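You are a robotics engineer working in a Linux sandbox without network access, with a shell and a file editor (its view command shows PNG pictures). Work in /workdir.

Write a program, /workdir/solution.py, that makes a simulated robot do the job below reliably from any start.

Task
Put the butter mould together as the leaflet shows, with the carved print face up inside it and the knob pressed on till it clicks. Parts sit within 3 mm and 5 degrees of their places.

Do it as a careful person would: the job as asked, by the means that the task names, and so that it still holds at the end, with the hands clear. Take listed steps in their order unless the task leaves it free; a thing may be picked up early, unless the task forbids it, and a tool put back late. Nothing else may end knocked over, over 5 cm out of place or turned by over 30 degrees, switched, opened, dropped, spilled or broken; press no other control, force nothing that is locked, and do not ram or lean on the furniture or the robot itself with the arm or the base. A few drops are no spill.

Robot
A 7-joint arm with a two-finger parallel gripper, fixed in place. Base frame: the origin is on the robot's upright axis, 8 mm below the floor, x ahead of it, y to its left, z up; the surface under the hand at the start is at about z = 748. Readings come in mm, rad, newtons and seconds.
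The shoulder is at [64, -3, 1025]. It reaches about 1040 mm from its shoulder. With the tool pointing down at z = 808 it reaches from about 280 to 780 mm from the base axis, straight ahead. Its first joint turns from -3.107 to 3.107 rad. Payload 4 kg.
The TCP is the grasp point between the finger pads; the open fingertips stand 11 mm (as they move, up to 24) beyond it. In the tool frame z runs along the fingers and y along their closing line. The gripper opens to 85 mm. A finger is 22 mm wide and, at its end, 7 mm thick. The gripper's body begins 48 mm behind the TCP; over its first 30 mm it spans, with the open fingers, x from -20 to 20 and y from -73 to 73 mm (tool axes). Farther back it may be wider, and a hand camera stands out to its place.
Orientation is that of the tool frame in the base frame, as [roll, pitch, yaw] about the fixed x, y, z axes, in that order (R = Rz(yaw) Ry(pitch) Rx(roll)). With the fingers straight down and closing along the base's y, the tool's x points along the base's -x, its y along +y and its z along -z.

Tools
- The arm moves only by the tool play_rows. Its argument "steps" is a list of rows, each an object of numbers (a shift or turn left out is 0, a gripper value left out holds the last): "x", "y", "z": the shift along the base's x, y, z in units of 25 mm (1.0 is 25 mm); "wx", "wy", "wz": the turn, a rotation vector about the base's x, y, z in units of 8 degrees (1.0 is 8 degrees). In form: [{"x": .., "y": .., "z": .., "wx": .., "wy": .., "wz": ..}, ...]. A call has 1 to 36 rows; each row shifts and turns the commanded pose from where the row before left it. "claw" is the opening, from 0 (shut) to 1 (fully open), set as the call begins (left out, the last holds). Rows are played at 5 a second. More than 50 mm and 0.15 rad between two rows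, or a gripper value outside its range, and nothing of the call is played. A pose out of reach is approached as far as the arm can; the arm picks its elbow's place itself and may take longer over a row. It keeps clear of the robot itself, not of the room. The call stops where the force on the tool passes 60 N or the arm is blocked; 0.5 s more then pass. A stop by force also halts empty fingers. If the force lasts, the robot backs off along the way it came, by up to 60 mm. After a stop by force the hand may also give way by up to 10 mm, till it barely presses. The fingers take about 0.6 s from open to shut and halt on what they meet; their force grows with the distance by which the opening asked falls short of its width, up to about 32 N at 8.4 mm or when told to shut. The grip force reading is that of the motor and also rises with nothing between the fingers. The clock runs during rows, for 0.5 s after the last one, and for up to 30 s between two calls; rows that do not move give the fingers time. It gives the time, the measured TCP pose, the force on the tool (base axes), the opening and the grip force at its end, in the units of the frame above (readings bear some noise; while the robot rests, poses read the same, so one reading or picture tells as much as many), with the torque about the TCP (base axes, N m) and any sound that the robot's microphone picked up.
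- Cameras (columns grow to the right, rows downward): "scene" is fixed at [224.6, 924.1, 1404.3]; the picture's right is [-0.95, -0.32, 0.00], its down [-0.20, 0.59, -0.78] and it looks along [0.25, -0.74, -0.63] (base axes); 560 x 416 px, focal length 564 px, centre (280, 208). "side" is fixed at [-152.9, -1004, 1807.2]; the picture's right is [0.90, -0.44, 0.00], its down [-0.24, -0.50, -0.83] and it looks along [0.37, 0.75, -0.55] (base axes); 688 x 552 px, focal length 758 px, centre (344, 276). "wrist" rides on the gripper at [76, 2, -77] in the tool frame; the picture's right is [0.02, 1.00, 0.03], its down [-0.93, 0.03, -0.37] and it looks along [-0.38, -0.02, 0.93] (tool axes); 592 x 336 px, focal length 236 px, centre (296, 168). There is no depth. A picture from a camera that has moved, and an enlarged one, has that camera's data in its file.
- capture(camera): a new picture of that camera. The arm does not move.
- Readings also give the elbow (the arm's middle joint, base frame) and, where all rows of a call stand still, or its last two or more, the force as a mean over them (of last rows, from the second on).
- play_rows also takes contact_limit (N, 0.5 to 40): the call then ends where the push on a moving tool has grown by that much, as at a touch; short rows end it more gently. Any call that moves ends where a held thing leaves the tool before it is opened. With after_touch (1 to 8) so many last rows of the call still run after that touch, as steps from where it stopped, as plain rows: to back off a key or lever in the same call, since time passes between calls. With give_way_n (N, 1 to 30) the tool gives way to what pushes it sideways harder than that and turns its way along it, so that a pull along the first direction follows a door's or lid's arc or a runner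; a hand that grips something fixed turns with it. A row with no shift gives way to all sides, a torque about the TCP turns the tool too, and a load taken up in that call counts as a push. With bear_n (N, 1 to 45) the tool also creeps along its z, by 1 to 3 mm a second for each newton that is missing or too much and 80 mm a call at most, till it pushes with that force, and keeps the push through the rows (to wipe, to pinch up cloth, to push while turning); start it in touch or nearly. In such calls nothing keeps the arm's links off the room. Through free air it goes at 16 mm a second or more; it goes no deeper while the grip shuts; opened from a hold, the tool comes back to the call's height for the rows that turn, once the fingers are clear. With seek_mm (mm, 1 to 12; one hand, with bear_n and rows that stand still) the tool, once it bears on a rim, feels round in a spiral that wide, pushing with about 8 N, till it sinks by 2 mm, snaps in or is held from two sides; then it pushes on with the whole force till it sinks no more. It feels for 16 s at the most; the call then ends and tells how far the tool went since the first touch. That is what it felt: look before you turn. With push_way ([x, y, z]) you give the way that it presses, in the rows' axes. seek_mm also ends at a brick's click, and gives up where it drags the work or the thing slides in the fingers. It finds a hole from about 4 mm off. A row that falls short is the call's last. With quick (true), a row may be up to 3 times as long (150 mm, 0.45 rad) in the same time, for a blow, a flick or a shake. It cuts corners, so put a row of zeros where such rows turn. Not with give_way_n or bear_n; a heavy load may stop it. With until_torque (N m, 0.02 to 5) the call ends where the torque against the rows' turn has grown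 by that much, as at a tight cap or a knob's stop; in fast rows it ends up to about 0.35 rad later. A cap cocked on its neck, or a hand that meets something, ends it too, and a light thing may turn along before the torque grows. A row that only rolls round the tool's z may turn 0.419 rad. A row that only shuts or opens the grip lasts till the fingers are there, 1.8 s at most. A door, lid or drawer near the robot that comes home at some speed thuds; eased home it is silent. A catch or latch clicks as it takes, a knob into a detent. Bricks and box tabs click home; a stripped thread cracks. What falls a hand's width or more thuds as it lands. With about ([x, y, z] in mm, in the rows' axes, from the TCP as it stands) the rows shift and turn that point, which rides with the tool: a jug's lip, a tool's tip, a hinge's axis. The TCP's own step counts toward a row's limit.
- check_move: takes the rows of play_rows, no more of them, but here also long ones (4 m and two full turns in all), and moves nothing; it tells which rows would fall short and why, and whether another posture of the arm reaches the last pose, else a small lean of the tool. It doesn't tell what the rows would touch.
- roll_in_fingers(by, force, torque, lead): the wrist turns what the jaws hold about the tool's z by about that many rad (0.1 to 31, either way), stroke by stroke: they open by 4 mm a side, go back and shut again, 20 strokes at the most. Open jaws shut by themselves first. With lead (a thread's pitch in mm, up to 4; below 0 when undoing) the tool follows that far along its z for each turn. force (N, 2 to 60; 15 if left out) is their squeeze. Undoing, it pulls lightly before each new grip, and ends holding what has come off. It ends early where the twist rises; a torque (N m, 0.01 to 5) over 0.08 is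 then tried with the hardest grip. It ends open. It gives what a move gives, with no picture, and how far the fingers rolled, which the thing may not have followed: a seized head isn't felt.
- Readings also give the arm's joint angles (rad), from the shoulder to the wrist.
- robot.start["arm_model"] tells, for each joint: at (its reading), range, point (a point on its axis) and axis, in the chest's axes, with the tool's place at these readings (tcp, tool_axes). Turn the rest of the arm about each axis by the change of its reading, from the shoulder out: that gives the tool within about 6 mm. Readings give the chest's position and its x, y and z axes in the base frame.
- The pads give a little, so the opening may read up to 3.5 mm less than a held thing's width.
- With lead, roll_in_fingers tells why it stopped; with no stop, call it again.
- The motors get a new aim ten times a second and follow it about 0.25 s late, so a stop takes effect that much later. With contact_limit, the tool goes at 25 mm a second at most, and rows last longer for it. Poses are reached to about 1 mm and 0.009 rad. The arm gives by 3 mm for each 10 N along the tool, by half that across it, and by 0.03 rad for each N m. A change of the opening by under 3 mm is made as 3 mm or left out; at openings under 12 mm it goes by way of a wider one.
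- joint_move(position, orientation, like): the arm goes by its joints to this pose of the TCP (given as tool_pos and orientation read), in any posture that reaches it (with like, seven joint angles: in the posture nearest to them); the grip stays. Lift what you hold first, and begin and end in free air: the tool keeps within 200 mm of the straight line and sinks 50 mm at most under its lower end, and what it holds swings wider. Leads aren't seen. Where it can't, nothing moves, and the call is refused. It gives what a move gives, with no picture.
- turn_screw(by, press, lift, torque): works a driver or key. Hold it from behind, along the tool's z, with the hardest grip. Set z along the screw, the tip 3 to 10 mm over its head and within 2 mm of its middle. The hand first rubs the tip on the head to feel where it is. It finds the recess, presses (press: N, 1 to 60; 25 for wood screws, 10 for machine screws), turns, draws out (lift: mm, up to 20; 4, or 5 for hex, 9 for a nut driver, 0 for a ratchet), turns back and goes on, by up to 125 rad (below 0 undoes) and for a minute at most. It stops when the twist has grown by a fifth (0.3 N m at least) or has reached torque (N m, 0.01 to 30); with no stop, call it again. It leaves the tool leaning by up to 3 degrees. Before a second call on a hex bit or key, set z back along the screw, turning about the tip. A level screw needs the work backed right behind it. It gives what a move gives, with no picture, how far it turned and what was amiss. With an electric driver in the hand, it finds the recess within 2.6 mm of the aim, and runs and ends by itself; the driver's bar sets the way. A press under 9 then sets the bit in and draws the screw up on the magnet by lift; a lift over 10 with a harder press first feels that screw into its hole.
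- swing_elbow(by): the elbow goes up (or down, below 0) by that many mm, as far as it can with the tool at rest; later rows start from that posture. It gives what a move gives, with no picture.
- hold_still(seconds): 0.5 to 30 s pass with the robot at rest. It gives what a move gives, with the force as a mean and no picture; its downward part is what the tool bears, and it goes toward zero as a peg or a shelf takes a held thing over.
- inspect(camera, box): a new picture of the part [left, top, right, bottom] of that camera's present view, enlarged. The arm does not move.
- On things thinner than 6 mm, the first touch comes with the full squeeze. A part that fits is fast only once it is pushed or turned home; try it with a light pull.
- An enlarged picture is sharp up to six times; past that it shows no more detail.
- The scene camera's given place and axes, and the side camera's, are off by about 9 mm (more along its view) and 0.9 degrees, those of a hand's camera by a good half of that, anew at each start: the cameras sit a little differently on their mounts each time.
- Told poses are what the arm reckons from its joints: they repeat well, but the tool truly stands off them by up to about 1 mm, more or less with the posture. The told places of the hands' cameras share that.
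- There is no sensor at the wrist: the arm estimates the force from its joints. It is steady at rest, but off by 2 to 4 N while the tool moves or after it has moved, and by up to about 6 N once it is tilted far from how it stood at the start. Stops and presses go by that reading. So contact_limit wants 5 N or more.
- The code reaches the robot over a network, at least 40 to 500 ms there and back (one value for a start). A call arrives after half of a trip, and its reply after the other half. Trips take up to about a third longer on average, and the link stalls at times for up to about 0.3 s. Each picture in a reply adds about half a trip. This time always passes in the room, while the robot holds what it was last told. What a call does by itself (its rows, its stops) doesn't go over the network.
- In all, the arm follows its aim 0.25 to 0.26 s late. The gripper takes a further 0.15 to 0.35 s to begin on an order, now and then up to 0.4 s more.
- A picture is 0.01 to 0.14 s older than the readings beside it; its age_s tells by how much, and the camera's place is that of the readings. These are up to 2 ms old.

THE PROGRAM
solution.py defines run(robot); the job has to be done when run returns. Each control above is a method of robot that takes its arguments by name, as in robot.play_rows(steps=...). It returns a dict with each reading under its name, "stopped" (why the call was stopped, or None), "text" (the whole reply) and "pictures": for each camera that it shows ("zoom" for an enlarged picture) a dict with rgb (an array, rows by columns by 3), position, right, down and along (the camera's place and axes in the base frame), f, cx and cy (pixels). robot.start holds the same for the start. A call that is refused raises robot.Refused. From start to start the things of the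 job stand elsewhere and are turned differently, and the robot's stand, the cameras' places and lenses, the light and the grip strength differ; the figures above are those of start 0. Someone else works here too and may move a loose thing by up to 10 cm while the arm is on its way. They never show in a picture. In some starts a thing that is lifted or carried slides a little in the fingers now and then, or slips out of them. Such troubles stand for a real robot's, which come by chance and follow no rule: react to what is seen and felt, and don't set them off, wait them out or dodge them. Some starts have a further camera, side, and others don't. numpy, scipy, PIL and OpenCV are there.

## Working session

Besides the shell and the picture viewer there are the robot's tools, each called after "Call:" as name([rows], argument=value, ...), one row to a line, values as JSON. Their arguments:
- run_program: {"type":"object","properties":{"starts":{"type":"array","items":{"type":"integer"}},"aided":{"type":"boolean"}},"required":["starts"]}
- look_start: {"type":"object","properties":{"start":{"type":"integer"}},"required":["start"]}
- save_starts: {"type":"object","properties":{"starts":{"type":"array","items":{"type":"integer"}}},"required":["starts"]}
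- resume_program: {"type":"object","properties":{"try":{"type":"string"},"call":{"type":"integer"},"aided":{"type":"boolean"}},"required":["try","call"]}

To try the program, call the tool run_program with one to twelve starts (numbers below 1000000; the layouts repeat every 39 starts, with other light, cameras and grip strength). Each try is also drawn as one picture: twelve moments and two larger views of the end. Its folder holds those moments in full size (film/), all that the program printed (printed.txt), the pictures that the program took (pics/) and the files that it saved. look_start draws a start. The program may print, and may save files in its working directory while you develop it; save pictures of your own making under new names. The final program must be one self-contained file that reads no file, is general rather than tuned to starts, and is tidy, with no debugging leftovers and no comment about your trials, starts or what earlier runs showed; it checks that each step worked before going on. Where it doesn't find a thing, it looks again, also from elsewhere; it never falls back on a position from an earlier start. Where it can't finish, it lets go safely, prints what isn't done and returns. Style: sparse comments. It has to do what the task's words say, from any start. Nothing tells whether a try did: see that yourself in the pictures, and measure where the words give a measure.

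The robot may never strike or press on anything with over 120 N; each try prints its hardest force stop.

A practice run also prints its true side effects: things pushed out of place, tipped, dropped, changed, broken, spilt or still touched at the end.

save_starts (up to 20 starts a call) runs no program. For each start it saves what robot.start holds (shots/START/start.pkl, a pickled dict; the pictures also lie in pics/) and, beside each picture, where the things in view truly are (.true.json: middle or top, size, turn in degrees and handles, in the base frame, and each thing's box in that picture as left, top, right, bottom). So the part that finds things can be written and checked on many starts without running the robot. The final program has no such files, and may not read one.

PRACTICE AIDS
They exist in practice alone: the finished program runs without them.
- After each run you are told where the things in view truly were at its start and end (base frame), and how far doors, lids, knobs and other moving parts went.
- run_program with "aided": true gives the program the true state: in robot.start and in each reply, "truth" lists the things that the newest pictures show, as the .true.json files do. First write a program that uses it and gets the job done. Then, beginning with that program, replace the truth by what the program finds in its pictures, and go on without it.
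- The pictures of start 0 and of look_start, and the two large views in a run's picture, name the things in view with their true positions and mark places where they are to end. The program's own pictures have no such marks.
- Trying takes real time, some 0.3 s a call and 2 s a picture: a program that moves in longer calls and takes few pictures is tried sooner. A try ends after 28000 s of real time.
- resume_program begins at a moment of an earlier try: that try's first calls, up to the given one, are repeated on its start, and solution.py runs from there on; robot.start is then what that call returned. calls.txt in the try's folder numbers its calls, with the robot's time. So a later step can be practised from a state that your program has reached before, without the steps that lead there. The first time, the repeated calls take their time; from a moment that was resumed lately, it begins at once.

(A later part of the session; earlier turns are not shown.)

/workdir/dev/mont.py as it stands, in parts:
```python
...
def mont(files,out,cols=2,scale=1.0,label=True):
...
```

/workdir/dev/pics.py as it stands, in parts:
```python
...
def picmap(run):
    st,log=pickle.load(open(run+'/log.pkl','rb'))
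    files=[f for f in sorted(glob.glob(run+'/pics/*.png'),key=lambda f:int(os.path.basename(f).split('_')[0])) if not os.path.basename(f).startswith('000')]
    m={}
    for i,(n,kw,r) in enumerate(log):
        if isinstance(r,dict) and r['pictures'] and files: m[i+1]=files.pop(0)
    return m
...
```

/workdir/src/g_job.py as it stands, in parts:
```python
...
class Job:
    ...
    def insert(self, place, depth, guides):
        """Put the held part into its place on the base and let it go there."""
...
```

```bash
cd /workdir && cat src/f_plan.py src/g_job.py
```

```text
# ---------------------------------------------------------------- choosing grasps

PLAY, STAND_OFF = 14.0, 70.0
HOP = 4.0

# tool: where the hand goes, in the part's frame; square: the same once the part lies flat against the pads.
Grasp = collections.namedtuple("Grasp", "cost tool square width opening")


@functools.lru_cache(None)
def hand_points(width, play=PLAY):
    """Points on the fingers, gripping and parted, and points on the rest of the hand and on its way in."""
    tips = np.vstack([fingers(o).skin(9.0) for o in (width, min(FULL_OPENING, width + play))])
    near = tips[:, 2] > fingertip(width) - 42
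    standing_off = np.vstack([fingers(FULL_OPENING).skin(22.0), CAMERA.corners]) - STAND_OFF * Z
    return tips[near], np.vstack([tips[~near][::3], WRIST.skin(26.0), CAMERA.skin(22.0), standing_off])


@functools.lru_cache(None)
def grasps(kind):
    """The tool poses (in the part's frame) that hold a part, their widths, and how poor each hold is."""
    shape, found = SHAPES[kind], []
    inner = box(*(np.arange(lo + 1.5, hi, 3.0) for lo, hi in zip(shape.lo, shape.hi)))
    weight = inner[shape.distance(inner) < 0].mean(0)
    for axis, width, points in JAWS[kind]:
        square = np.eye(4)
        square[:3, 1:3] = np.c_[axis, X if axis[2] else -Z]
        square[:3, 0] = np.cross(*square[:3, 1:3].T)
        turns = [square @ spin(Y, a * DEG) for a in np.arange(0, 360, 7.5)]
        reaches = [pose((depth - fingertip(width)) * Z) for depth in np.arange(-9.5, 28, 3.0)]
        tools = np.array([pose(p) @ R @ D for p in points for R in turns for D in reaches])
        pad = box(np.arange(-10, 11, 4.0), (0,), fingertip(width) - np.arange(1.5, 36, 3.0))
        touch = np.all([shape.distance(spread(tools, pad + s * (width / 2 - 1.5) * Y).reshape(-1, 3)) < 0
                        for s in (-1, 1)], axis=0).reshape(len(tools), -1)
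        area = 12.0 * touch.sum(1)
        centre = (spread(tools, pad) * touch[..., None]).sum(1) / np.maximum(touch.sum(1), 1)[:, None]
        cost = 120 / np.maximum(area, 1) + (norm(centre - weight) / 45) ** 2
        body = hand_points(width)[1]
        body = body[norm(body) < 2 * shape.radius + 40]
        for T, c in zip(tools[area >= 90], cost[area >= 90]):
            found += [(G, width, c) for G in (T, T @ HALF_TURN) if shape.distance(apply(G, body)).min() > 4]
    return tuple(np.array(column) for column in zip(*found))


class Relief:
    """The height of whatever stands on the table, on a millimetre grid."""
    CORNER, SIZE = np.array([-200, -900]), np.array([1400, 2000])

    def __init__(self, table, parts):
        self.table, self.height = table, np.full(self.SIZE[::-1], table, np.float32)
        for solid in sorted((apply(p.T, s) for p in parts for s in p.shape.solids), key=lambda s: s[:, 2].max()):
            cv2.fillConvexPoly(self.height, cv2.convexHull(self.cells(solid)), float(solid[:, 2].max()))
        self.grown = {r: cv2.dilate(self.height, cv2.getStructuringElement(cv2.MORPH_ELLIPSE, (2 * r + 1,) * 2))
                      for r in (2, 9)}

    def cells(self, points):
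        return np.clip(np.round(points[..., :2] - self.CORNER), 0, self.SIZE - 1).astype(np.int32)

    def headroom(self, points, margin):
        cells = self.cells(points)
        return (points[..., 2] - self.grown[margin][cells[..., 1], cells[..., 0]]).min(-1)

    def free_spots(self, top, radius, near):
        """A few roomy places on the table's top (its outline), in easy reach."""
        free = np.zeros(self.height.shape, np.uint8)
        cv2.fillConvexPoly(free, cv2.convexHull(self.cells(top)), 1)
        room = cv2.distanceTransform(free * (self.height < self.table + 1), cv2.DIST_L2, 5)
        spots = box(np.arange(300, 700, 20.0), np.arange(-600, 620, 20.0), (self.table,))
        room, out = room[tuple(self.cells(spots).T[::-1])], norm((spots - SHOULDER)[:, :2])
        merit = np.minimum(room, radius + 60) - 0.3 * np.abs(out - 500) - 0.05 * norm(spots - near)
        chosen = []
        for i in np.argsort(-merit):
            if room[i] > radius + 8 and 360 < out[i] < 680 and all(norm(spots[i] - s) > 150 for s in chosen):
                chosen.append(spots[i])
        return chosen[:3]


def effort(tools, widths, relief, spare=1.5, play=PLAY):
    """How awkward each tool pose is; infinite where the arm can't take it or the hand would hit something."""
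    lean = np.arccos(np.clip(-tools[:, 2, 2], -1, 1))
    twist, bend, roll = wrist_angles(tools)
    far = np.maximum(stretch(tools), stretch(shifted(tools, 25 * Z)))
    turned = np.maximum(np.abs(wrist_roll(tools)), np.abs(roll) * (bend > 0.4))
    fine = (lean < 70 * DEG) & (far < ARM_REACH - spare) & (stretch(tools) > ARM_FOLD + spare) & (bend < 1.95) \
        & (turned < 2.85 - 0.05 * spare) & ((np.abs(twist) < 2.0) | (bend < 0.3))
    for width in np.unique(widths[fine]):
        these = fine & (widths == width)
        tips, body = hand_points(width, play)
        fine[these] = (relief.headroom(spread(tools[these], tips), 2) > spare) \
            & (relief.headroom(spread(tools[these], body), 9) > 4 * spare)
    cost = (lean / 0.6) ** 2 + 0.04 * turned ** 2 + (np.maximum(far - 690, 0) / 60) ** 2 + 3 * np.maximum(0.35 - bend, 0)
    return np.where(fine, cost, np.inf)


def resting(kind, up, yaw, at):
    """The pose of a part that rests with its middle over a point, with one of its own directions up."""
    T = spin(Z, yaw) @ pose(turn=swing(up, Z))
    return shifted(T, at - np.r_[apply(T, SHAPES[kind].middle)[:2], apply(T, SHAPES[kind].corners)[:, 2].min()])


class Plan:
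    """Ways to bring a part to one of its seats, setting it down at the spots for new grips as needed."""

    def __init__(self, kind, seats, relief, spots=()):
        self.relief, (self.grips, self.widths, self.poor) = relief, grasps(kind)
        ups = UPS[kind][:1] if kind == "plunger" else UPS[kind]
        stops = [resting(kind, up, a * DEG, at) for at in spots for up in ups for a in range(0, 360, 30)]
        self.goals, self.seats = np.array(list(seats) + stops), len(seats)
        efforts = np.array([effort(T @ self.grips, self.widths, relief) for T in self.goals], np.float32)
        self.rest = np.where(np.arange(len(self.goals)) < self.seats, 0, np.inf)
        for _ in range(4):
            self.onward = (efforts + self.rest[:, None]).min(0) + self.poor
            self.rest[self.seats:] = HOP + (efforts[self.seats:] + self.onward).min(1)

    def grasp(self, part, refused=()):
        """The best way to take the part. One at the end of the arm's reach is tipped towards the robot."""
        foot = np.r_[part.middle[:2], part.corners[:, 2].min()]
        ways = []
        for tip in (0, 3.5, 7) if norm((foot - SHOULDER)[:2]) > 680 else (0,):
            tools = pose(foot, unit(np.cross(foot - SHOULDER, Z)) * tip * DEG) @ pose(-foot) @ part.T @ self.grips
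            play = PLAY + 2 * np.ptp(part.corners[:, 2]) * tip * DEG
            cost = effort(tools, self.widths, self.relief, play=round(play)) + self.onward + 0.25 * tip
            for tool in refused:
                cost[np.abs(tools - tool)[:, :3, :3].max((1, 2)) < 0.2] = np.inf
            i = cost.argmin()
            ways.append(Grasp(cost[i], inv(part.T) @ tools[i], self.grips[i], self.widths[i], self.widths[i] + play))
        return min(ways, key=lambda way: way.cost)

    def goal(self, grip, width):
        """The index of the best goal for the part as it is held, and the cost of the way from there."""
        cost = effort(self.goals @ grip, np.full(len(self.goals), width), self.relief, -0.5) + self.rest
        return int(cost.argmin()), cost.min()


# ---------------------------------------------------------------- the job

SEEN = 0.5
TRIES = 14
STROKES = [(2, 0), (-2, 0), (0, 1.6), (0, -1.6), (3.5, 0), (-3.5, 0), (-2, 2.6), (2, 2.6), (2, -2.6), (-2, -2.6)]


def check(fine, complaint):
    if not fine:
        raise Mishap(complaint)


class Job:
    def __init__(self, robot):
        self.arm = Arm(robot)
        self.base, self.top = None, None
        self.placed, self.loose = [], []
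        self.held, self.grip, self.width = None, None, None
        self.refused = []

    @property
    def table(self):
        return self.base.T[2, 3]

    @property
    def mould(self):
        return [self.base] + self.placed

    @property
    def scene(self):
        return self.mould + self.loose

    # moving and looking

    def travel(self, goal, **options):
        arm = self.arm
        load = [fingers(o).corners for o in (0, FULL_OPENING)] + [WRIST.corners, CAMERA.corners]
        load += [apply(self.grip, self.held.shape.corners)] if self.held else []
        tops = [p.corners[:, 2].max() for p in self.scene if p and p.kind != "leaflet"]
        floor = max(tops + [self.table + 85 if self.base else 850]) + 25
        there = arm.follow(arm.route(goal, floor, np.vstack(load)), **options)
        dbg("travel", there, goal)
        check(there, "the arm didn't get where it was sent")
        arm.raise_elbow()
        arm.aim = arm.T

    def look(self, points=None, margin=10.0):
        return self.arm.picture(points, margin, [self.held.at(self.arm.T @ self.grip)] if self.held else [])

    def overview(self, yaw=0.0):
        views = []
        for x, y in sorted(STATIONS, key=lambda s: 0) if self.arm.T[1, 3] < 150 else STATIONS[::-1]:
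            target = np.array([x, y, self.table if self.base else 740.0])
            self.travel(self.arm.viewpoint(target, 390, yaw, 20 * DEG, 2 * DEG), opening=None if self.held else 0, rest=2)
            views.append(self.look())
        return views

    def calibrate(self):
        """Measure the base and the hand camera's true place together, from all round."""
        centre, views = apply(self.base.T, BASE_TOP * Z), []
        bearing = np.arctan2(*(centre - SHOULDER)[1::-1])
        for yaw, lean, distance in ((-125, 20, 230), (-60, -10, 230), (0, 25, 200), (60, -10, 230), (125, 20, 230)):
            self.travel(self.arm.viewpoint(centre, distance, bearing + yaw * DEG, lean * DEG), rest=2)
            views.append(self.look(self.base.corners))
        self.arm.fix = fit([self.base], views, slack=(10, 10, 10, 0.0005, 0.0005, 0.1), calibrate=True,
                           reaches=(10, 10, 8, 8, 6, 4, 3, 2, 1.2, 0.7, 0.5))
        dbg("cal", offset(np.eye(4), self.arm.fix), self.base.score)
        return views

    def settle(self, goal, grip=np.eye(4), within=0.4):
        """Small corrections till the tool, or what it holds, reads as being straight above the goal."""
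        arm, before = self.arm, np.inf
        for _ in range(5):
            now = arm.T @ grip
            d = offset(now, goal) * (1, 1, 0, 1, 1, 1)
            d[3:] *= np.abs(d[3:]) > 0.005
            miss = max(norm(d[:3]), 60 * norm(d[3:]))
            if miss < within:
                break
            gain, before = 0.6 if miss < 0.75 * before else 0.9, miss
            check(arm.follow([moved(now, gain * d) @ inv(now) @ arm.aim]), "the arm was stopped")
        dbg("settled", offset(goal, arm.T @ grip), _)

    # taking

    def pick(self, part, grasp):
        """Take the part; False if a close look shows that the grasp has to be planned anew."""
        arm = self.arm
        self.travel(leaned_into_reach(part.T @ grasp.tool @ pose(-STAND_OFF * Z)), opening=FULL_OPENING, rest=2)
        expected = part.T
        turned = [part.T @ HALF_TURN] if part.kind == "side board" else []
        best_fit([part], [self.look(part.corners, 15)], self.scene, (3, 3, 0.7, 0.002, 0.002, 0.04),
                 (3, 3, 3, 0.03, 0.03, 0.04), guesses=turned)
        dbg("look", part.kind, offset(expected, part.T), part.score, "lean", gap(upright(arm.T), arm.T)[1] / DEG, grasp.cost)
        check(part.score > SEEN, f"the {part.kind} isn't where it was")
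        if np.dot(gap(expected, part.T), (1, 50)) > 8:
            return False
        tool = part.T @ grasp.tool
        self.refused.append(tool)
        arm.claw(grasp.opening)
        there = any(arm.go(tool, 10.0, contact_limit=12) for _ in range(2))
        dbg("down", there, tool)
        check(there, f"the fingers met something on the way to the {part.kind}")
        self.settle(tool, within=0.9)
        arm.claw(0, 4)
        dbg("shut", True, tool)
        check(abs(arm.opening - grasp.width) < 4.5, f"the fingers missed the {part.kind}")
        self.held, self.grip, self.width = part, inv(arm.T) @ part.T, grasp.width
        self.loose.remove(part)
        self.refused.clear()
        arm.go(leaned_into_reach(shifted(arm.aim, 30 * Z)), 10.0)
        self.measure_grip([inv(grasp.square)])
        return True

    def measure_grip(self, guesses=()):
        arm, part = self.arm, self.held
        check(abs(arm.opening - self.width) < 4.5, f"the {part.kind} slipped out")
        part.T = arm.T @ self.grip
        roll = 0.06 * (part.kind in ("plunger", "knob"))
        view = arm.picture(part.corners, 10)
        dbg("keep", part.kind, part.T, arm.T, arm.opening, arm.fix)
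        best_fit([part], [view], [], (0.5, 1, 0.4, 0.006, 0.003, 0.008), (3, 0, 3, 0, 0.05, roll), arm.T,
                 [arm.T @ grip for grip in guesses if max(gap(grip, self.grip)) > 2.5 or gap(grip, self.grip)[1] > 0.03],
                 margin=0.06, reaches=(2, 1.5, 1, 0.7, 0.5, 0.4))
        dbg("inhand", offset(self.grip, inv(arm.T) @ part.T), part.score)
        check(part.score > SEEN - 0.1, f"the {part.kind} doesn't lie in the fingers as expected")
        self.grip = inv(arm.T) @ part.T

    # putting

    def lower(self, goal, force):
        """Lower the held part towards the goal till it bears on something; how far above the goal it stays."""
        arm = self.arm
        height = (arm.T @ self.grip)[2, 3] - goal[2, 3]
        for _ in range(6):
            arm.go(shifted(arm.aim, (goal[2, 3] - 3 - (arm.aim @ self.grip)[2, 3]) * Z), 4.0, contact_limit=force)
            dbg("lower", True, goal @ inv(self.grip))
            check(abs(arm.opening - self.width) < 4.5, f"the {self.held.kind} slipped out")
            height, before = (arm.T @ self.grip)[2, 3] - goal[2, 3], height
            if height < 1.0 or before - height < 0.7:
                break
        return height

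    def release(self):
        arm, part = self.arm, self.held
        part.T = arm.T @ self.grip
        arm.claw(self.width + 9, 4)
        self.held = None
        self.loose.append(part)
        arm.go(leaned_into_reach(arm.aim @ pose(-STAND_OFF * Z)), 15.0)
        arm.claw(FULL_OPENING)

    def set_down(self, goal):
        part = self.held
        self.travel(leaned_into_reach(shifted(goal, 30 * Z) @ inv(self.grip)))
        self.measure_grip()
        self.arm.go(shifted(goal, 6 * Z) @ inv(self.grip), 10.0)
        self.settle(goal, self.grip)
        check(self.lower(goal, 7) < 4, f"something lies where the {part.kind} was to be set down")
        self.release()
        part.T = shifted(part.T, (goal[2, 3] - part.T[2, 3]) * Z)

    def locate_mould(self, guides):
        """The base's pose as the parts that guide the next one show it."""
        mates = [p for p in self.mould if p.kind in guides]
        view, before = self.look(np.vstack([p.corners for p in mates])), self.base.T
        best_fit(self.mould, [view], self.scene, (3, 3, 0.7, 0.002, 0.002, 0.025), (3, 3, 0, 0, 0, 0.025), rounds=1)
        copies = [p.at(p.T) for p in mates]
        fit(copies, [view], [p for p in self.scene if p not in mates], (2, 2, 0.7, 0.002, 0.002, 0.015),
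            reaches=(2, 1.5, 1, 0.7, 0.5, 0.4))
        dbg("mould", offset(before, self.base.T), np.array([p.score for p in self.mould]), offset(mates[0].T, copies[0].T), np.array([p.score for p in copies]))
        check(self.base.score > SEEN - 0.1, "the mould isn't where it was")
        return copies[0].T @ inv(mates[0].T) @ self.base.T

    def insert(self, place, depth, guides):
        """Put the held part into its place on the base and let it go there."""
        arm, part = self.arm, self.held
        arm.clicked = False
        self.travel(leaned_into_reach(shifted(self.base.T @ place, (depth + 30) * Z) @ inv(self.grip)), rest=2)
        for _ in range(4):
            self.measure_grip()
            seat = self.locate_mould(guides) @ place
            arm.go(shifted(seat, (depth + 3.5) * Z) @ inv(self.grip), 12.0)
            self.settle(seat, self.grip)
            height = self.lower(seat, 12)
            home = 4.0 if part.kind == "knob" else 1.8
            for _ in range(3):
                if height > home and self.rub_in(seat):
                    height = self.lower(seat, 12)
                else:
                    break
            if height <= home:
                return self.release()
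            arm.go(shifted(arm.aim, (depth + 30 - height) * Z), 10.0, rest=2)
            arm.aim = arm.T
        raise Mishap(f"the {part.kind} doesn't go into its place")

    def rub_in(self, seat):
        """Bear lightly on a part that has caught on a rim and move it to and fro; tells whether it sank."""
        arm = self.arm
        centre, height = shifted(arm.aim, (arm.T[2, 3] - arm.aim[2, 3] - 2.5) * Z), arm.T[2, 3]
        for x, y in STROKES:
            arm.go(shifted(centre, seat[:3, :3] @ (x, y, 0)), 1.5)
            dbg("rub %s %s" % (x, y), True, seat @ inv(self.grip))
            if height - arm.T[2, 3] > 1.6 or arm.stopped:
                break
        return height - arm.T[2, 3] > 1.6

    def press_knob(self):
        """Press on the knob with the shut fingertips till it clicks."""
        arm, knob = self.arm, self.placed[-1]
        touch = upright(arm.aim)
        touch[:3, 3] = apply(knob.T, (KNOB_TOP + fingertip(0)) * Z)
        arm.claw(0)
        for _ in range(3):
            if arm.clicked:
                break
            arm.go(shifted(touch, 10 * Z), 15.0)
            self.settle(touch, within=0.9)
            arm.go(shifted(arm.aim, -13 * Z), 4.0, contact_limit=10)
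            dbg("touch", True, touch)
            for force in (25, 45):
                if not arm.clicked:
                    arm.follow([], 12, bear_n=force)
                    dbg("press", True, touch)
            arm.aim = arm.T
            if not arm.clicked:
                arm.go(shifted(arm.aim, -3.5 * Z), 1.0, rest=4)
                dbg("harder", True, touch)
            arm.go(shifted(arm.aim, 45 * Z), 15.0)
            arm.aim = arm.T
        return arm.clicked

    def confirm(self, part, place):
        """Count the part as placed if a picture shows it there."""
        view = self.look(np.vstack([part.corners, apply(self.base.T @ place, part.shape.corners)]), 30)
        fit(self.mould, [view], self.scene, (3, 3, 0.7, 0.002, 0.002, 0.025))
        part.T = self.base.T @ place
        best_fit([part], [view], self.mould, (1, 1, 0.5, 0.01, 0.01, 0.015), (0, 0, 3, 0.04, 0.04, 0), reaches=(2, 1.5, 1, 0.7, 0.5))
        off, askew = gap(self.base.T @ place, part.T)
        dbg("placed", part.kind, offset(place, inv(self.base.T) @ part.T), part.score)
        check(part.score > SEEN - 0.15, f"the {part.kind} can't be seen in its place")
        if off < 3 and askew < 4 * DEG:
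            part.T = self.base.T @ place
            self.loose.remove(part)
            self.placed.append(part)

    # the steps

    def plan(self, part, places, roomy):
        relief = Relief(self.table, [p for p in self.scene if p is not part])
        spots = relief.free_spots(self.top, part.shape.radius, part.middle) if roomy else ()
        return Plan(part.kind, [self.base.T @ place for place in places], relief, spots)

    def advance(self, kind, places, depth, guides):
        """One stage of bringing a part of this kind to a free place: take it, set it down or put it in."""
        taken = [p.middle for p in self.placed if p.kind == kind]
        places = [place @ same for place in places for same in SAME[kind]
                  if all(norm(apply(self.base.T @ place, SHAPES[kind].middle) - m) > 10 for m in taken)]
        if not self.held:
            parts = [p for p in self.loose if p.kind == kind]
            check(parts, f"no {kind} is to be seen")
            for roomy in (False, True):
                grasp, part = min(((self.plan(p, places, roomy).grasp(p, self.refused), p) for p in parts),
                                  key=lambda way: way[0].cost)
                if grasp.cost < HOP + 1:
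                    break
            check(np.isfinite(grasp.cost), f"there is no way to take the {kind}")
            if not self.pick(part, grasp):
                return
        part = self.held
        for roomy in (False, True):
            plan = self.plan(part, places, roomy)
            goal, cost = plan.goal(inv(self.grip), self.width)
            if cost < HOP + 1:
                break
        check(np.isfinite(cost), f"the {kind} can't be put anywhere as it is held")
        if goal < len(places):
            self.insert(places[goal], depth, guides)
            self.confirm(part, places[goal])
        else:
            self.set_down(plan.goals[goal])

    def run(self):
        self.arm.regain_posture(pose((480, 100, 1000)) @ DOWN)
        self.survey()
        for kind, places, depth, guides in STEPS:
            for _ in range(TRIES):
                try:
                    self.advance(kind, places, depth, guides)
                except Mishap as mishap:
                    dbg("MISHAP", str(mishap))
                    self.recover()
                if sum(p.kind == kind for p in self.placed) == len(places):
                    break
            else:
                raise Mishap(f"the {kind} couldn't be put in")
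        check(self.press_knob(), "the knob didn't click")


STATIONS = [(400, -150), (620, -150), (620, 150), (600, 450), (400, 450), (400, 150)]
```

```bash
cd /workdir && for f in dev/build.sh dev/dbg.py dev/stage_a.py dev/wrap.py dev/load.py dev/pics.py dev/l.sh dev/p.sh dev/draw.py dev/mont.py dev/truth.py dev/plan_test.py; do echo "=== $f"; cat $f; done; ls runs runs/016_start0 shots/0 shots/0/*
```

```text
=== dev/build.sh
#!/bin/bash
cd /workdir; cat src/*.py $@ > solution.py; python3 -c "import ast;ast.parse(open('/workdir/solution.py').read())"
=== dev/dbg.py

np.set_printoptions(precision=3,suppress=True,linewidth=220)
KEEP=[]
def dbg(tag,*a):
    if tag=='keep': return KEEP.append((len(REC.log),)+a)
    if tag=='rival' and a[2]<a[1]+.02: return
    arm=JOB.arm; r=[x for x in REC.log if isinstance(x[2],dict) and 'tool_pos' in x[2]][-1][2]
    head='#%d %.0fs %s'%(len(REC.log),r['time_s'],tag)
    if len(a)==2 and isinstance(a[1],np.ndarray) and a[1].shape==(4,4):
        extra=[(k[:90],str(v)[:90]) for k,v in r.items() if k not in('stopped','text','time_s','tool_pos','orientation','wrist_force','wrist_torque','opening','grip_force','joint angles','elbow',"joints allow a turn about the tool's z of",'chest position','chest axes','pictures','truth','mean force') and 'by as much as was asked' not in str(v)]
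        if tag=='travel' and a[0] and not extra: return
        d=offset(a[1],arm.T)
        print(head,'' if a[0] else 'FAIL',d[:3].round(1),d[3:],'STOP' if r['stopped'] else '','F',r['wrist_force'],'op',r['opening'],extra or '',r['joint angles'] if not a[0] else '')
    else: print(head,*[round(x,2) if isinstance(x,float) else x for x in a])
NAMES={'mould base':'base','carved print':'print','dark yoke':'yoke','butter plunger':'plunger','plunger knob':'knob','draining block':'block','side board':'side board','end board':'end board'}
=== dev/stage_a.py

def true_parts(things):
    out={}
    for t in things:
        if t['name'] in NAMES:
            p=Part(NAMES[t['name']],pose(t['centre'][:2]+t['foot_top_z'][:1],Z*t['yaw']*DEG)); p.tilt=t['tilt']
            if t['tilt']>45 and p.kind=='yoke': p.T=resting('yoke',-Y,t['yaw']*DEG,p.T[:3,3])
            out[(p.kind,tuple(t['centre']))]=p
    return list(out.values())
class Aided(Job):
    def truth_since(self,n):
        return true_parts([t for _,_,r in REC.log[n:] if isinstance(r,dict) and r['pictures'] for t in r['truth']])
    def survey(self):
        n=len(REC.log); self.overview(); parts=self.truth_since(n)
        self.base=[p for p in parts if p.kind=='base'][0]; self.loose=[p for p in parts if p.kind!='base']
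        self.top=box((330,800),(-380,620),(self.table,))
        self.calibrate()
    def recover(self):
        arm=self.arm
        if self.held and abs(arm.opening-self.width)>4.5: self.held=None
        arm.go(leaned_into_reach(shifted(arm.aim,40*Z)),15)
        n=len(REC.log); self.overview(); parts=self.truth_since(n)
        old=self.scene; parts=[p for p in parts if p.middle[2]<self.table+150]
        for p in parts:
            if all(q.kind!=p.kind or norm(q.middle-p.middle)>6 for q in old): print('   changed',p.kind,p.middle.round(),p.tilt,round(heading(p.T)/DEG))
        self.fails=getattr(self,'fails',0)+1
        if self.fails>2 or any(p.tilt>8 and p.kind!='yoke' and not(self.held and p.kind==self.held.kind) for p in parts): raise SystemExit
        self.loose=[p for p in parts if p.kind!='base' and p.middle[2]<self.table+200 and all(q.kind!=p.kind or norm(q.middle-p.middle)>8 for q in self.placed)]
def run(robot):
    globals()['JOB']=job=Aided(robot)
    try: job.run(); print('DONE')
    except (SystemExit,Mishap) as e: print('GAVE UP',e)
=== dev/wrap.py

import pickle as _pk, os as _os, glob as _glob, json as _json, time as _time
def _loadpic(path):
    from PIL import Image
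    d=_json.load(open(path[:-4]+'.json')); d={k:(np.array(v) if isinstance(v,list) else v) for k,v in d.items()}
    d['rgb']=np.array(Image.open(path).convert('RGB')); return d
class _Rec:
    """records calls; replays the first n calls of an earlier try"""
    def __init__(s,robot,src=None,n=0):
        s._r=robot; s.log=[]; s._old=[]; s.src=src
        if robot is not None: s.Refused=robot.Refused; s.start=robot.start
        else: s.Refused=type('Refused',(Exception,),{})
        if src:
            s.start,old=_pk.load(open(src+'/log.pkl','rb'))
            files=[f for f in sorted(_glob.glob(src+'/pics/*.png'),key=lambda f:int(_os.path.basename(f).split('_')[0])) if not _os.path.basename(f).startswith('000')]
            for name,kw,rep in old:
                if isinstance(rep,dict):
                    for c in rep['pictures']:
                        if rep['pictures'][c] is None: rep['pictures'][c]=files.pop(0)
            s._old=old[:n] if n else old
    def __getattr__(s,name):
        def call(**kw):
            if len(s.log)<len(s._old):
                nm,_,rep=s._old[len(s.log)]
                if nm!=name and not {nm,name}<={'inspect','capture'}: raise SystemExit(f'replay mismatch at {len(s.log)+1}: {nm} vs {name}')
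                s.log.append((nm,kw,rep))
                if not isinstance(rep,dict): raise s.Refused(rep)
                pics={c:_loadpic(f) for c,f in rep['pictures'].items()}
                if pics: p=next(iter(pics.values())); pics={'zoom':p,kw.get('camera'):p}
                return dict(rep,pictures=pics)
            if s._r is None: raise SystemExit('end of replay')
            try: rep=getattr(s._r,name)(**kw)
            except s.Refused as e:
                s.log.append((name,kw,str(e))); raise
            s.log.append((name,kw,dict(rep,pictures={c:None for c in rep.get('pictures',{})})))
            return rep
        return call
_run=run
RESUME=None
def run(robot):
    r=_Rec(robot,*(RESUME or ()))
    globals()['REC']=r; t=_time.process_time()
    import contextlib,io,sys
    out=io.StringIO()
    try:
        with contextlib.redirect_stdout(out if robot is not None else sys.stdout): _run(r)
    finally:
        open('log.txt','w').write(out.getvalue()); print('\n'.join(l[:150] for l in out.getvalue().splitlines() if not l.startswith('#') or 'MISHAP' in l or 'FAIL' in l)[-900:])
        _pk.dump((r.start,r.log),open('log.pkl','wb')); _pk.dump(KEEP,open('keep.pkl','wb')); print('cpu %.0f s'%(_time.process_time()-t))
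=== dev/load.py
import json,glob,sys,os
import numpy as np
from PIL import Image
def pic(path):
    d=json.load(open(path[:-4]+'.json'))
    d={k:(np.array(v) if isinstance(v,list) else v) for k,v in d.items()}
    d['rgb']=np.array(Image.open(path).convert('RGB')); return d
def lib(*names):
    g={}
    files=[f'/workdir/src/{n}' for n in names] if names else sorted(glob.glob('/workdir/src/*.py'))
    for f in files: exec(compile(open(f).read(),f,'exec'),g)
    return g
=== dev/pics.py
import sys,glob,os,pickle
def picmap(run):
    st,log=pickle.load(open(run+'/log.pkl','rb'))
    files=[f for f in sorted(glob.glob(run+'/pics/*.png'),key=lambda f:int(os.path.basename(f).split('_')[0])) if not os.path.basename(f).startswith('000')]
    m={}
    for i,(n,kw,r) in enumerate(log):
        if isinstance(r,dict) and r['pictures'] and files: m[i+1]=files.pop(0)
    return m
if __name__=='__main__':
    from mont import mont
    m=picmap(sys.argv[1]); ns=[max(k for k in m if k<=int(n)) for n in sys.argv[4:]]
    mont([m[n] for n in ns],'/tmp/m.png',int(sys.argv[2]),float(sys.argv[3]))
=== dev/l.sh
#!/bin/bash
# l.sh run from to [pattern]: log lines between call numbers
awk -v a=${2:-0} -v b=${3:-99999} '{ if (substr($1,1,1)=="#") n=substr($1,2)+0; if (n>=a && n<=b) print }' /workdir/runs/$1/log.txt | grep -E "${4:-.}" | sed -E 's/ +/ /g; s/\[ /[/g; s/ \]/]/g; s/(^|[ \[-])0\./\1./g' | cut -c1-${W:-170}
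=== dev/p.sh
#!/bin/bash
# compact print of the newest run (or given)
d=${1:-$(ls -d /workdir/runs/* | tail -1)}
sed -E 's/stopped in row ([0-9]+):.*got F/STOP F/; s/\[\(.stopped in row.*//' $d/printed.txt | cut -c1-${2:-200}
=== dev/draw.py
import numpy as np, cv2
from PIL import Image
def overlay(g,view,parts,others=(),up=2,reach=1.0):
    im=cv2.resize(np.clip(view.image,0,255).astype(np.uint8),None,fx=up,fy=up,interpolation=cv2.INTER_CUBIC)
    for p in parts:
        s=view.edge_samples(p,[q for q in list(parts)+list(others) if q is not p])
        if not len(s): continue
        miss,clear,scale,*_=view.match(p,s,reach)
        uv=view.project(g['apply'](p.T,s[:,:3]))[0]
        for (u,v),m,c,sc in zip(uv,miss,clear,scale):
            col=(0,255,0) if c>0.2 and abs(m)<max(0.8,0.4*sc) else (255,255,0) if c>0.2 else (255,0,0)
            cv2.circle(im,(int(round(((u+.5)*up-.5)*8)),int(round(((v+.5)*up-.5)*8))),7,col,-1,cv2.LINE_AA,3)
    return im
=== dev/mont.py
import sys
from PIL import Image, ImageDraw
def mont(files,out,cols=2,scale=1.0,label=True):
    ims=[Image.open(f).convert('RGB') if isinstance(f,str) else Image.fromarray(f) for f in files]
    if scale!=1: ims=[i.resize((int(i.width*scale),int(i.height*scale)),Image.LANCZOS) for i in ims]
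    w=max(i.width for i in ims);h=max(i.height for i in ims)
    rows=(len(ims)+cols-1)//cols
    M=Image.new('RGB',(w*cols,h*rows))
    for k,i in enumerate(ims):
        M.paste(i,((k%cols)*w,(k//cols)*h))
        if label and isinstance(files[k],str): ImageDraw.Draw(M).text(((k%cols)*w+2,(k//cols)*h+2),files[k][-34:],fill=(255,255,0))
    M.save(out)
if __name__=='__main__':
    mont(sys.argv[4:],sys.argv[1],int(sys.argv[2]),float(sys.argv[3]))
=== dev/truth.py
import json,pickle,os
def things(s):
    T={}
    for c in ['scene','wrist','side']:
        try:
            for t in json.load(open(f'/workdir/shots/{s}/pics/000_{c}.true.json'))['things']:
                T[(t['name'],tuple(t['centre']))]=t
        except FileNotFoundError: pass
    return [T[k] for k in sorted(T)]
def start(s): return pickle.load(open(f'/workdir/shots/{s}/start.pkl','rb'))
=== dev/plan_test.py
import sys,time; sys.path.insert(0,'/workdir/dev')
from load import *; from truth import *; g=lib('a_geom.py','b_parts.py','c_fit.py','e_arm.py','f_plan.py'); globals().update(g)
np.set_printoptions(precision=2,suppress=True,linewidth=200)
NAMES={'mould base':'base','carved print':'print','dark yoke':'yoke','butter plunger':'plunger','plunger knob':'knob','draining block':'block','side board':'side board','end board':'end board'}
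for k in JAWS:
    t=time.time(); G=grasps(k); print(k,len(G[0]),round(time.time()-t,1),[len(a) for a in hand_points(JAWS[k][0][1])])
for s in map(int,sys.argv[1:]) if sys.argv[1:] else range(39):
    parts=[]
    for t in things(s):
        if t['name'] not in NAMES: continue
        k=NAMES[t['name']]
        T=pose(t['centre'][:2]+t['foot_top_z'][:1],Z*t['yaw']*DEG)
        if t['tilt']>45: T=resting(k,-Y,t['yaw']*DEG,T[:3,3])
        parts.append(Part(k,T))
    base=[p for p in parts if p.kind=='base'][0]; table=base.T[2,3]; out=[]
    top=box((290,900),(-450,700),(table,)); t0=time.time()
    for kind,places,depth,guides in STEPS:
        places=list(places)
        for p in [p for p in parts if p.kind==kind]:
            relief=Relief(table,[q for q in parts if q is not p]); seats=[base.T@r@S for r in places for S in SAME[kind]]
            plan=Plan(kind,seats,relief); c,Gt,G,w,o=plan.grasp(p); tag=''
            if c>HOP:
                plan=Plan(kind,seats,relief,relief.free_spots(top,p.shape.radius,p.middle)); c,Gt,G,w,o=plan.grasp(p); tag='*'
            i=plan.goal(G,w)[0]; T=p.T@Gt; tag+='t%d'%round(np.degrees(gap(G,Gt)[1])) if gap(G,Gt)[1]>.01 else ''
            out.append('%s%s %.1f L%d'%(kind[:2],tag+('H' if i is None or i>=plan.seats else ''),c,np.degrees(np.arccos(min(1,-T[2,2])))))
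            j=i//len(SAME[kind]) if i is not None and i<plan.seats else 0
            p.T=base.T@places.pop(j)
    print(s,' | '.join(out),'%.0fs'%(time.time()-t0))
shots/0/start.pkl

runs:
002_start1
004_start1
005_start1
007_start1
008_start0
008_start17
009_start2
010_start4
011_start4
012_start4
013_start0
014_start0
015_start4
016_start0
016_start1
016_start2
016_start3
016_start5
016_start6

runs/016_start0:
calls.txt
film
film.png
keep.pkl
log.pkl
log.txt
pics
printed.txt
solution.py

shots/0:
pics
start.pkl

shots/0/pics:
000_scene.json
000_scene.png
000_scene.true.json
000_side.json
000_side.png
000_side.true.json
000_wrist.json
000_wrist.png
000_wrist.true.json
```

View /workdir/start0/pics/000_scene.png

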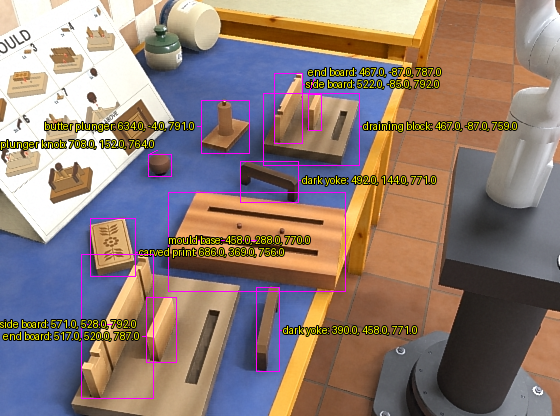

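```bash
cd /workdir && dev/l.sh 016_start6 60 150 | head -90
```

```text
#63 119s placed side board [-.221 .033 -.034 .001 .003 -.] .89
#66 129s look side board [.047 .533 -.057 . .002 -.008] .88 lean .15 .47
#68 136s down [-.5 .3 -.5] [-.005 .004 .003] F [2.7, -.1, -.6] op 25.6 
#68 136s settled [-.461 .27 -.492 -.005 .004 .003] 0
#69 138s shut [-.6 .2 .9] [-.005 .004 .003] F [3.4, -.4, .9] op 12.0 
#71 139s rival [-.234 -2.689 .198 .003 -. .002] .55 .61
#71 139s inhand [2.723 .078 -.19 -. -.003 -.004] .61
#72 144s travel FAIL [2.1 1.8 12.1] [.001 -.01 .004] F [1.2, -2.4, 23.0] op 12.0 [.539, .475, .244, 1.857, -.136, .82, -1.496]
#72 144s MISHAP the arm didn't get where it was sent
#89 173s rival [-.259 .554 -2.686 .001 .002 .001] .55 .62
#89 173s inhand [-2.649 .666 15.001 -.007 -.016 -.004] .65
#90 173s mould [.056 .158 .285 . . .001] [.792 .704 .84] [-.048 -.015 -.014 . -. .001] [.778]
#96 181s settled [-.141 .381 20.317 .002 .002 .005] 4
#97 183s lower [.8 .2 18.5] [.004 .003 .007] STOP F [-.9, .9, .5] op 12.0 
#98 184s lower [1.7 1.1 17.3] [.007 .001 .007] STOP F [.0, 1.4, 1.3] op 12.0 
#99 186s lower [1.5 1. 17.2] [.007 .002 .007] STOP F [.1, 1.2, 1.7] op 12.0 
#100 187s rub 2 0 [1.7 -.2 17.2] [.007 .002 .007] F [-.7, 2.8, 5.6] op 12.0 
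#101 189s rub -2 0 [.9 1.5 17.] [.004 .001 .005] F [.2, -1.4, 5.9] op 12.0 
#102 190s rub 0 1.6 [1.3 1.6 17.] [.005 .006 .006] F [-2.1, .8, 6.3] op 12.0 
#103 192s rub 0 -1.6 [.5 1.3 16.9] [.006 -.003 .007] F [1.0, 1.6, 6.3] op 12.0 
#104 193s rub 3.5 0 [1.7 -1. 16.8] [.006 .004 .007] F [-2.7, 2.1, 4.9] op 12.0 
#105 195s rub -3.5 0 [1.1 1.1 17.1] [.005 .004 .005] F [-1.1, -3.2, 5.3] op 12.0 
#106 196s rub -2 2.6 [1.9 1.9 17.] [.004 .009 .004] F [-3.4, -.6, 6.9] op 12.0 
#107 198s rub 2 2.6 [2.9 -.2 16.9] [.005 .007 .006] F [-3.8, 1.2, 6.4] op 12.0 
#108 200s rub 2 -2.6 [.4 -1.2 16.7] [.009 -.004 .005] F [-.6, 2.4, 5.4] op 12.0 
#109 201s rub -2 -2.6 [-.4 1. 16.7] [.005 . .005] F [.1, -1.1, 6.1] op 12.0 
#111 203s rival [-.783 1.742 -8.163 .015 .002 .005] .62 .72
#111 203s rival [-.049 .167 -1.144 .004 -.001 .] .72 .76
#111 203s inhand [-2.277 -.994 9.293 .005 -.019 .002] .76
#112 203s rival [.495 -2.012 -.06 -.001 .001 .002] .71 .84
#112 203s mould [.611 -2.101 -.009 -.001 .002 .003] [.84 .581 .516] [-.188 -.053 -.907 . . -.003] [.84]
#114 207s settled [.228 .173 13.514 .001 -.004 .001] 1
#115 209s lower [.9 -. 7.6] [.002 . .] STOP F [1.5, -1.6, 2.7] op 12.0 
#116 210s lower [.8 .3 7.8] [.002 . .] STOP F [2.0, -1.6, 2.3] op 12.0 
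#117 212s rub 2 0 [.6 -.1 7.4] [.002 -.001 .] F [1.8, 1.7, 5.2] op 12.0 
#118 213s rub -2 0 [.7 -.1 7.4] [-. -. .] F [3.2, -5.0, 5.8] op 12.0 
#119 215s rub 0 1.6 [.9 -. 7.4] [-.001 .002 .] F [1.4, -2.4, 6.3] op 12.0 
#120 216s rub 0 -1.6 [.4 -.5 7.6] [.001 -.005 .] F [4.4, -2.1, 5.3] op 12.0 
#121 218s rub 3.5 0 [.8 -.8 6.6] [-.002 -.001 .002] F [1.9, 4.0, 3.0] op 12.0 
#122 220s rub -3.5 0 [.1 .6 5.2] [-.008 -.002 .] F [3.4, -4.8, 1.2] op 12.0 
#123 221s lower [-.1 2.2 2.9] [-.006 -.004 .] STOP F [1.9, -1.6, -.2] op 12.0 
#124 223s lower [.1 2.2 2.9] [-.007 -.002 .] STOP F [.6, -.8, -1.1] op 12.0 
#125 224s rub 2 0 [.3 2. 2.9] [-.005 -.004 .] F [-.1, .9, 2.8] op 12.0 
#126 226s rub -2 0 [.4 2.4 2.9] [-.007 -.002 .] F [1.0, -4.2, 3.6] op 12.0 
#127 227s rub 0 1.6 [.8 2.4 2.7] [-.008 .002 .002] F [-.7, -1.7, 3.9] op 12.0 
#128 229s rub 0 -1.6 [.2 2.2 2.7] [-.006 -.006 .] F [1.9, -.4, 3.2] op 12.0 
#129 230s rub 3.5 0 [.6 1.4 2.8] [-.005 -.002 .001] F [-.5, 3.3, 3.8] op 12.0 
#130 232s rub -3.5 0 [.5 2.2 2.8] [-.007 -.002 .] F [1.7, -4.3, 3.9] op 12.0 
#131 234s rub -2 2.6 [1.5 2.7 2.9] [-.011 .004 .001] F [-.5, -3.4, 5.6] op 12.0 
#132 235s rub 2 2.6 [1.8 2.7 2.9] [-.009 .004 .003] F [-1.5, 1.8, 5.5] op 12.0 
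#133 237s rub 2 -2.6 [-.1 1.2 2.3] [-.003 -.009 .004] F [2.4, 3.3, 2.8] op 12.0 
#134 238s rub -2 -2.6 [-.3 2.3 2.5] [-.006 -.006 -.001] F [2.3, -1.5, 4.4] op 12.0 
#136 240s rival [1.006 -2.676 1.713 -.043 -.02 .001] .65 .72
#136 240s inhand [3.04 -.274 -1.645 .01 .047 -.006] .72
#137 240s mould [-.822 1.896 -.028 . -.001 -.003] [.866 .65 .822] [.011 .003 .086 . -. .] [.866]
#139 244s settled [-.34 -.094 13.747 .005 . .003] 1
#140 246s lower [1.1 .7 8.2] [.005 -.001 .005] STOP F [.9, -.1, -1.6] op 12.0 
#141 248s lower [.7 .5 8.2] [.005 -.003 .008] STOP F [.9, .4, -.5] op 12.0 
#142 249s rub 2 0 [.7 -.4 8.2] [.003 -.002 .003] F [.5, 3.1, 4.5] op 12.0 
#143 250s rub -2 0 [.2 .7 8.3] [-.001 -.002 .002] F [1.4, -1.0, 4.5] op 12.0 
#144 252s rub 0 1.6 [.6 .8 8.3] [-.001 .003 .003] F [-.6, -.1, 4.8] op 12.0 
#145 253s rub 0 -1.6 [-.2 .5 8.2] [.002 -.007 .003] F [1.1, 1.3, 3.5] op 12.0 
#146 255s rub 3.5 0 [1. -1.7 8.] [. . .003] F [-.8, 1.0, 4.1] op 12.0 
#147 257s rub -3.5 0 [.2 1.1 8.2] [-.002 -.002 .001] F [-.4, -3.3, 5.3] op 12.0 
#148 258s rub -2 2.6 [1.5 1.7 8.2] [-.002 .006 .003] F [-2.0, -1.3, 4.3] op 12.0 
#149 260s rub 2 2.6 [2.5 . 7.9] [.001 .005 .005] F [-1.0, 1.1, 4.3] op 12.0 
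#150 262s rub 2 -2.6 [.7 -1.5 7.9] [.004 -.006 .003] F [3.4, 1.9, 2.2] op 12.0 
```

```bash
cd /workdir && python3 dev/pics.py runs/016_start6 2 1 66 71 89 90 111 112 && sed -n 66,74p runs/016_start6/calls.txt | cut -c1-250
```

```text
66 128.9 s inspect
67 131.9 s play_rows
68 135.6 s play_rows
69 137.7 s play_rows
70 139.4 s play_rows
71 139.7 s capture
72 144.1 s play_rows
73 145.6 s play_rows
74 149.7 s play_rows
```

View /tmp/m.png

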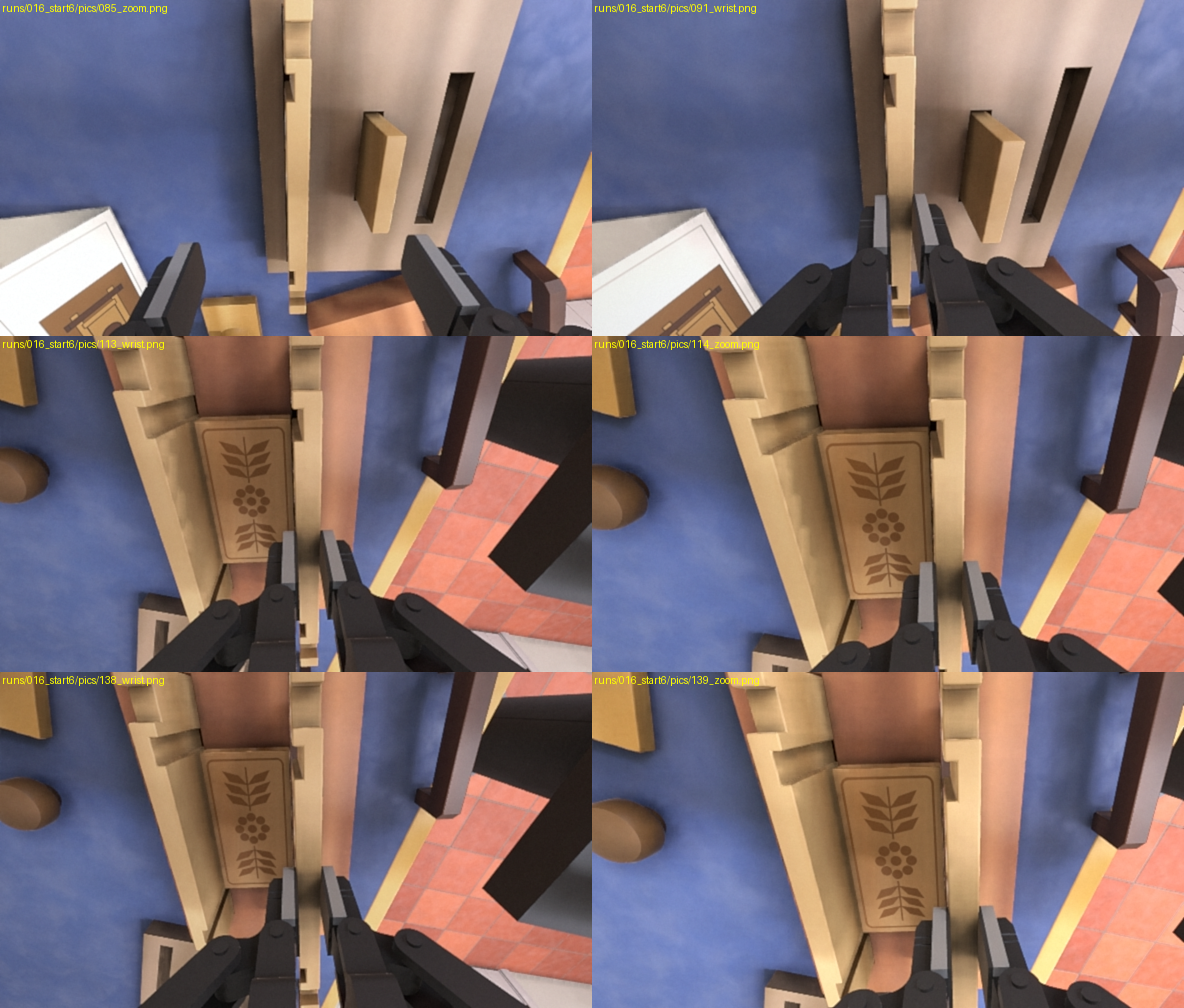

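```bash
cd /workdir && ls runs/016_start6/film; python3 - <<'E'
import pickle,numpy as np
st,log=pickle.load(open('runs/016_start6/log.pkl','rb'))
for i in range(65,92):
    n,kw,r=log[i]
    if not isinstance(r,dict): print(i+1,n,r); continue
    sb=[(t['centre'],t['yaw'],t['tilt']) for t in r.get('truth',[]) if t['name']=='side board'] if r['pictures'] else ''
    print(i+1,n,r['time_s'],r['tool_pos'],r['opening'],r['grip_force'],r['wrist_force'],r['wrist_torque'],(r['stopped'] or '')[:40],sb)
print(log[71][2]['text'])
E
```

```text
00_0s.png
01_26s.png
02_59s.png
03_82s.png
04_109s.png
05_144s.png
06_192s.png
07_240s.png
08_300s.png
09_372s.png
10_487s.png
11_598s.pngTraceback (most recent call last):
  File "<stdin>", line 7, in <module>
KeyError: 'time_s'
```

```bash
cd /workdir && python3 - <<'E'
import pickle,numpy as np
st,log=pickle.load(open('runs/016_start6/log.pkl','rb'))
for i in range(65,114):
    n,kw,r=log[i]
    if not isinstance(r,dict): print(i+1,n,r); continue
    if r['pictures']:
        if i in (65,70,88,110): print(i+1,n,[(t['centre'],t['yaw'],t['tilt']) for t in r.get('truth',[]) if t['name']=='side board'])
    elif i<76 or 86<i<98: print(i+1,n,r['time_s'],r['tool_pos'],r['opening'],r['grip_force'],r['wrist_force'],r['wrist_torque'],(r['stopped'] or '')[:40])
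print(log[71][2]['text'])
E
```

```text
66 inspect [([524.0, 166.0, 801.0], 107.0, 0), ([602.0, -125.0, 784.0], -94.0, 0)]
67 play_rows 131.9 [602.0, -125.5, 875.8] 26.0 0.1 [2.1, -0.6, 0.9] [0.16, 0.32, -0.04] 
68 play_rows 135.6 [601.7, -124.2, 806.1] 25.6 0.1 [2.7, -0.1, -0.6] [0.12, 0.35, 0.03] 
69 play_rows 137.7 [601.6, -124.3, 807.5] 12.0 32.4 [3.4, -0.4, 0.9] [0.1, 0.24, -0.01] 
70 play_rows 139.4 [602.6, -123.5, 837.3] 12.0 31.6 [0.1, 1.2, 0.3] [-0.08, -0.06, -0.13] 
71 capture [([524.0, 166.0, 801.0], 107.0, 0), ([603.0, -124.0, 784.0], -94.0, 0)]
72 play_rows 144.1 [455.6, 148.9, 875.9] 12.0 31.9 [1.2, -2.4, 23.0] [0.08, 0.41, 0.12] 
73 play_rows 145.6 [453.5, 147.9, 904.1] 12.0 31.5 [0.2, 1.4, -2.4] [-0.14, 0.01, -0.09] 
74 play_rows 149.7 [394.1, -151.7, 1020.6] 12.0 31.4 [2.1, 0.1, -0.9] [0.07, 0.38, 0.18] 
76 play_rows 152.6 [614.1, -151.4, 1019.8] 12.0 31.6 [-0.4, 0.5, -0.9] [-0.14, -0.06, 0.1] 
88 swing_elbow 172.6 [454.5, 146.7, 864.0] 12.0 32.1 [0.9, 1.1, -2.5] [-0.15, 0.09, 0.01] 
89 capture [([524.0, 166.0, 801.0], 107.0, 0), ([454.0, 147.0, 810.0], -73.0, 2)]
91 play_rows 175.7 [455.5, 146.8, 859.7] 12.0 31.4 [-0.4, 0.6, 12.2] [0.03, 0.15, 0.07] 
92 play_rows 176.9 [455.3, 146.9, 859.6] 12.0 32.5 [0.1, -0.3, 13.1] [-0.02, 0.22, 0.07] 
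93 play_rows 178.0 [453.9, 146.3, 859.5] 12.0 31.8 [1.5, 1.8, 11.9] [-0.05, 0.18, -0.01] 
94 play_rows 179.1 [453.9, 146.3, 859.5] 12.0 31.5 [2.0, 2.9, 10.1] [-0.11, 0.15, -0.01] 
95 play_rows 180.2 [454.2, 146.3, 859.4] 12.0 31.9 [0.4, 4.3, 10.4] [-0.19, 0.1, -0.06] 
96 play_rows 181.4 [454.2, 146.2, 859.4] 12.0 31.8 [0.4, 4.1, 10.4] [-0.19, 0.09, -0.08] 
97 play_rows 182.7 [455.0, 146.1, 857.6] 12.0 32.0 [-0.9, 0.9, 0.5] [-0.2, -0.02, 0.04] stopped in row 3: the force on the tool 
98 play_rows 184.2 [455.9, 147.0, 856.4] 12.0 31.8 [0.0, 1.4, 1.3] [-0.1, -0.1, -0.06] stopped in row 4: the force on the tool 
111 capture [([524.0, 166.0, 801.0], 107.0, 0), ([453.0, 148.0, 826.0], -73.0, 3)]
time_s: 144.1
tool_pos: [455.6, 148.9, 875.9]
orientation: [-3.135, -0.01, -1.267]
wrist_force: [1.2, -2.4, 23.0]
mean force: [1.22, -2.4, 22.86]
wrist_torque: [0.08, 0.41, 0.12]
opening: 12.0
grip_force: 31.9
joint angles: [0.539, 0.475, 0.244, 1.857, -0.136, 0.82, -1.496]
elbow: [229.0, 95.0, 1398.0]
joints allow a turn about the tool's z of: [2.443, -5.76]
chest position: [-0.5, -0.0, 1024.7]
chest axes: [[1.0, 0.0, 0.0004], [0.0, 1.0, 0.0002], [-0.0004, -0.0002, 1.0]]
```

View /workdir/runs/016_start6/film/05_144s.png

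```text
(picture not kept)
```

```bash
cd /workdir && python3 - <<'E'
import sys; sys.path.insert(0,'dev')
from pics import picmap
from mont import mont
m=picmap('runs/016_start3'); print(list(m)[:14])
mont([m[k] for k in list(m)[:6]],'/tmp/m.png',2,1.0)
E
python3 -c "import cv2;print(cv2.__version__)"
```

```text
[3, 5, 7, 9, 11, 13, 16, 18, 20, 22, 25, 27, 32, 34]
4.12.0
```

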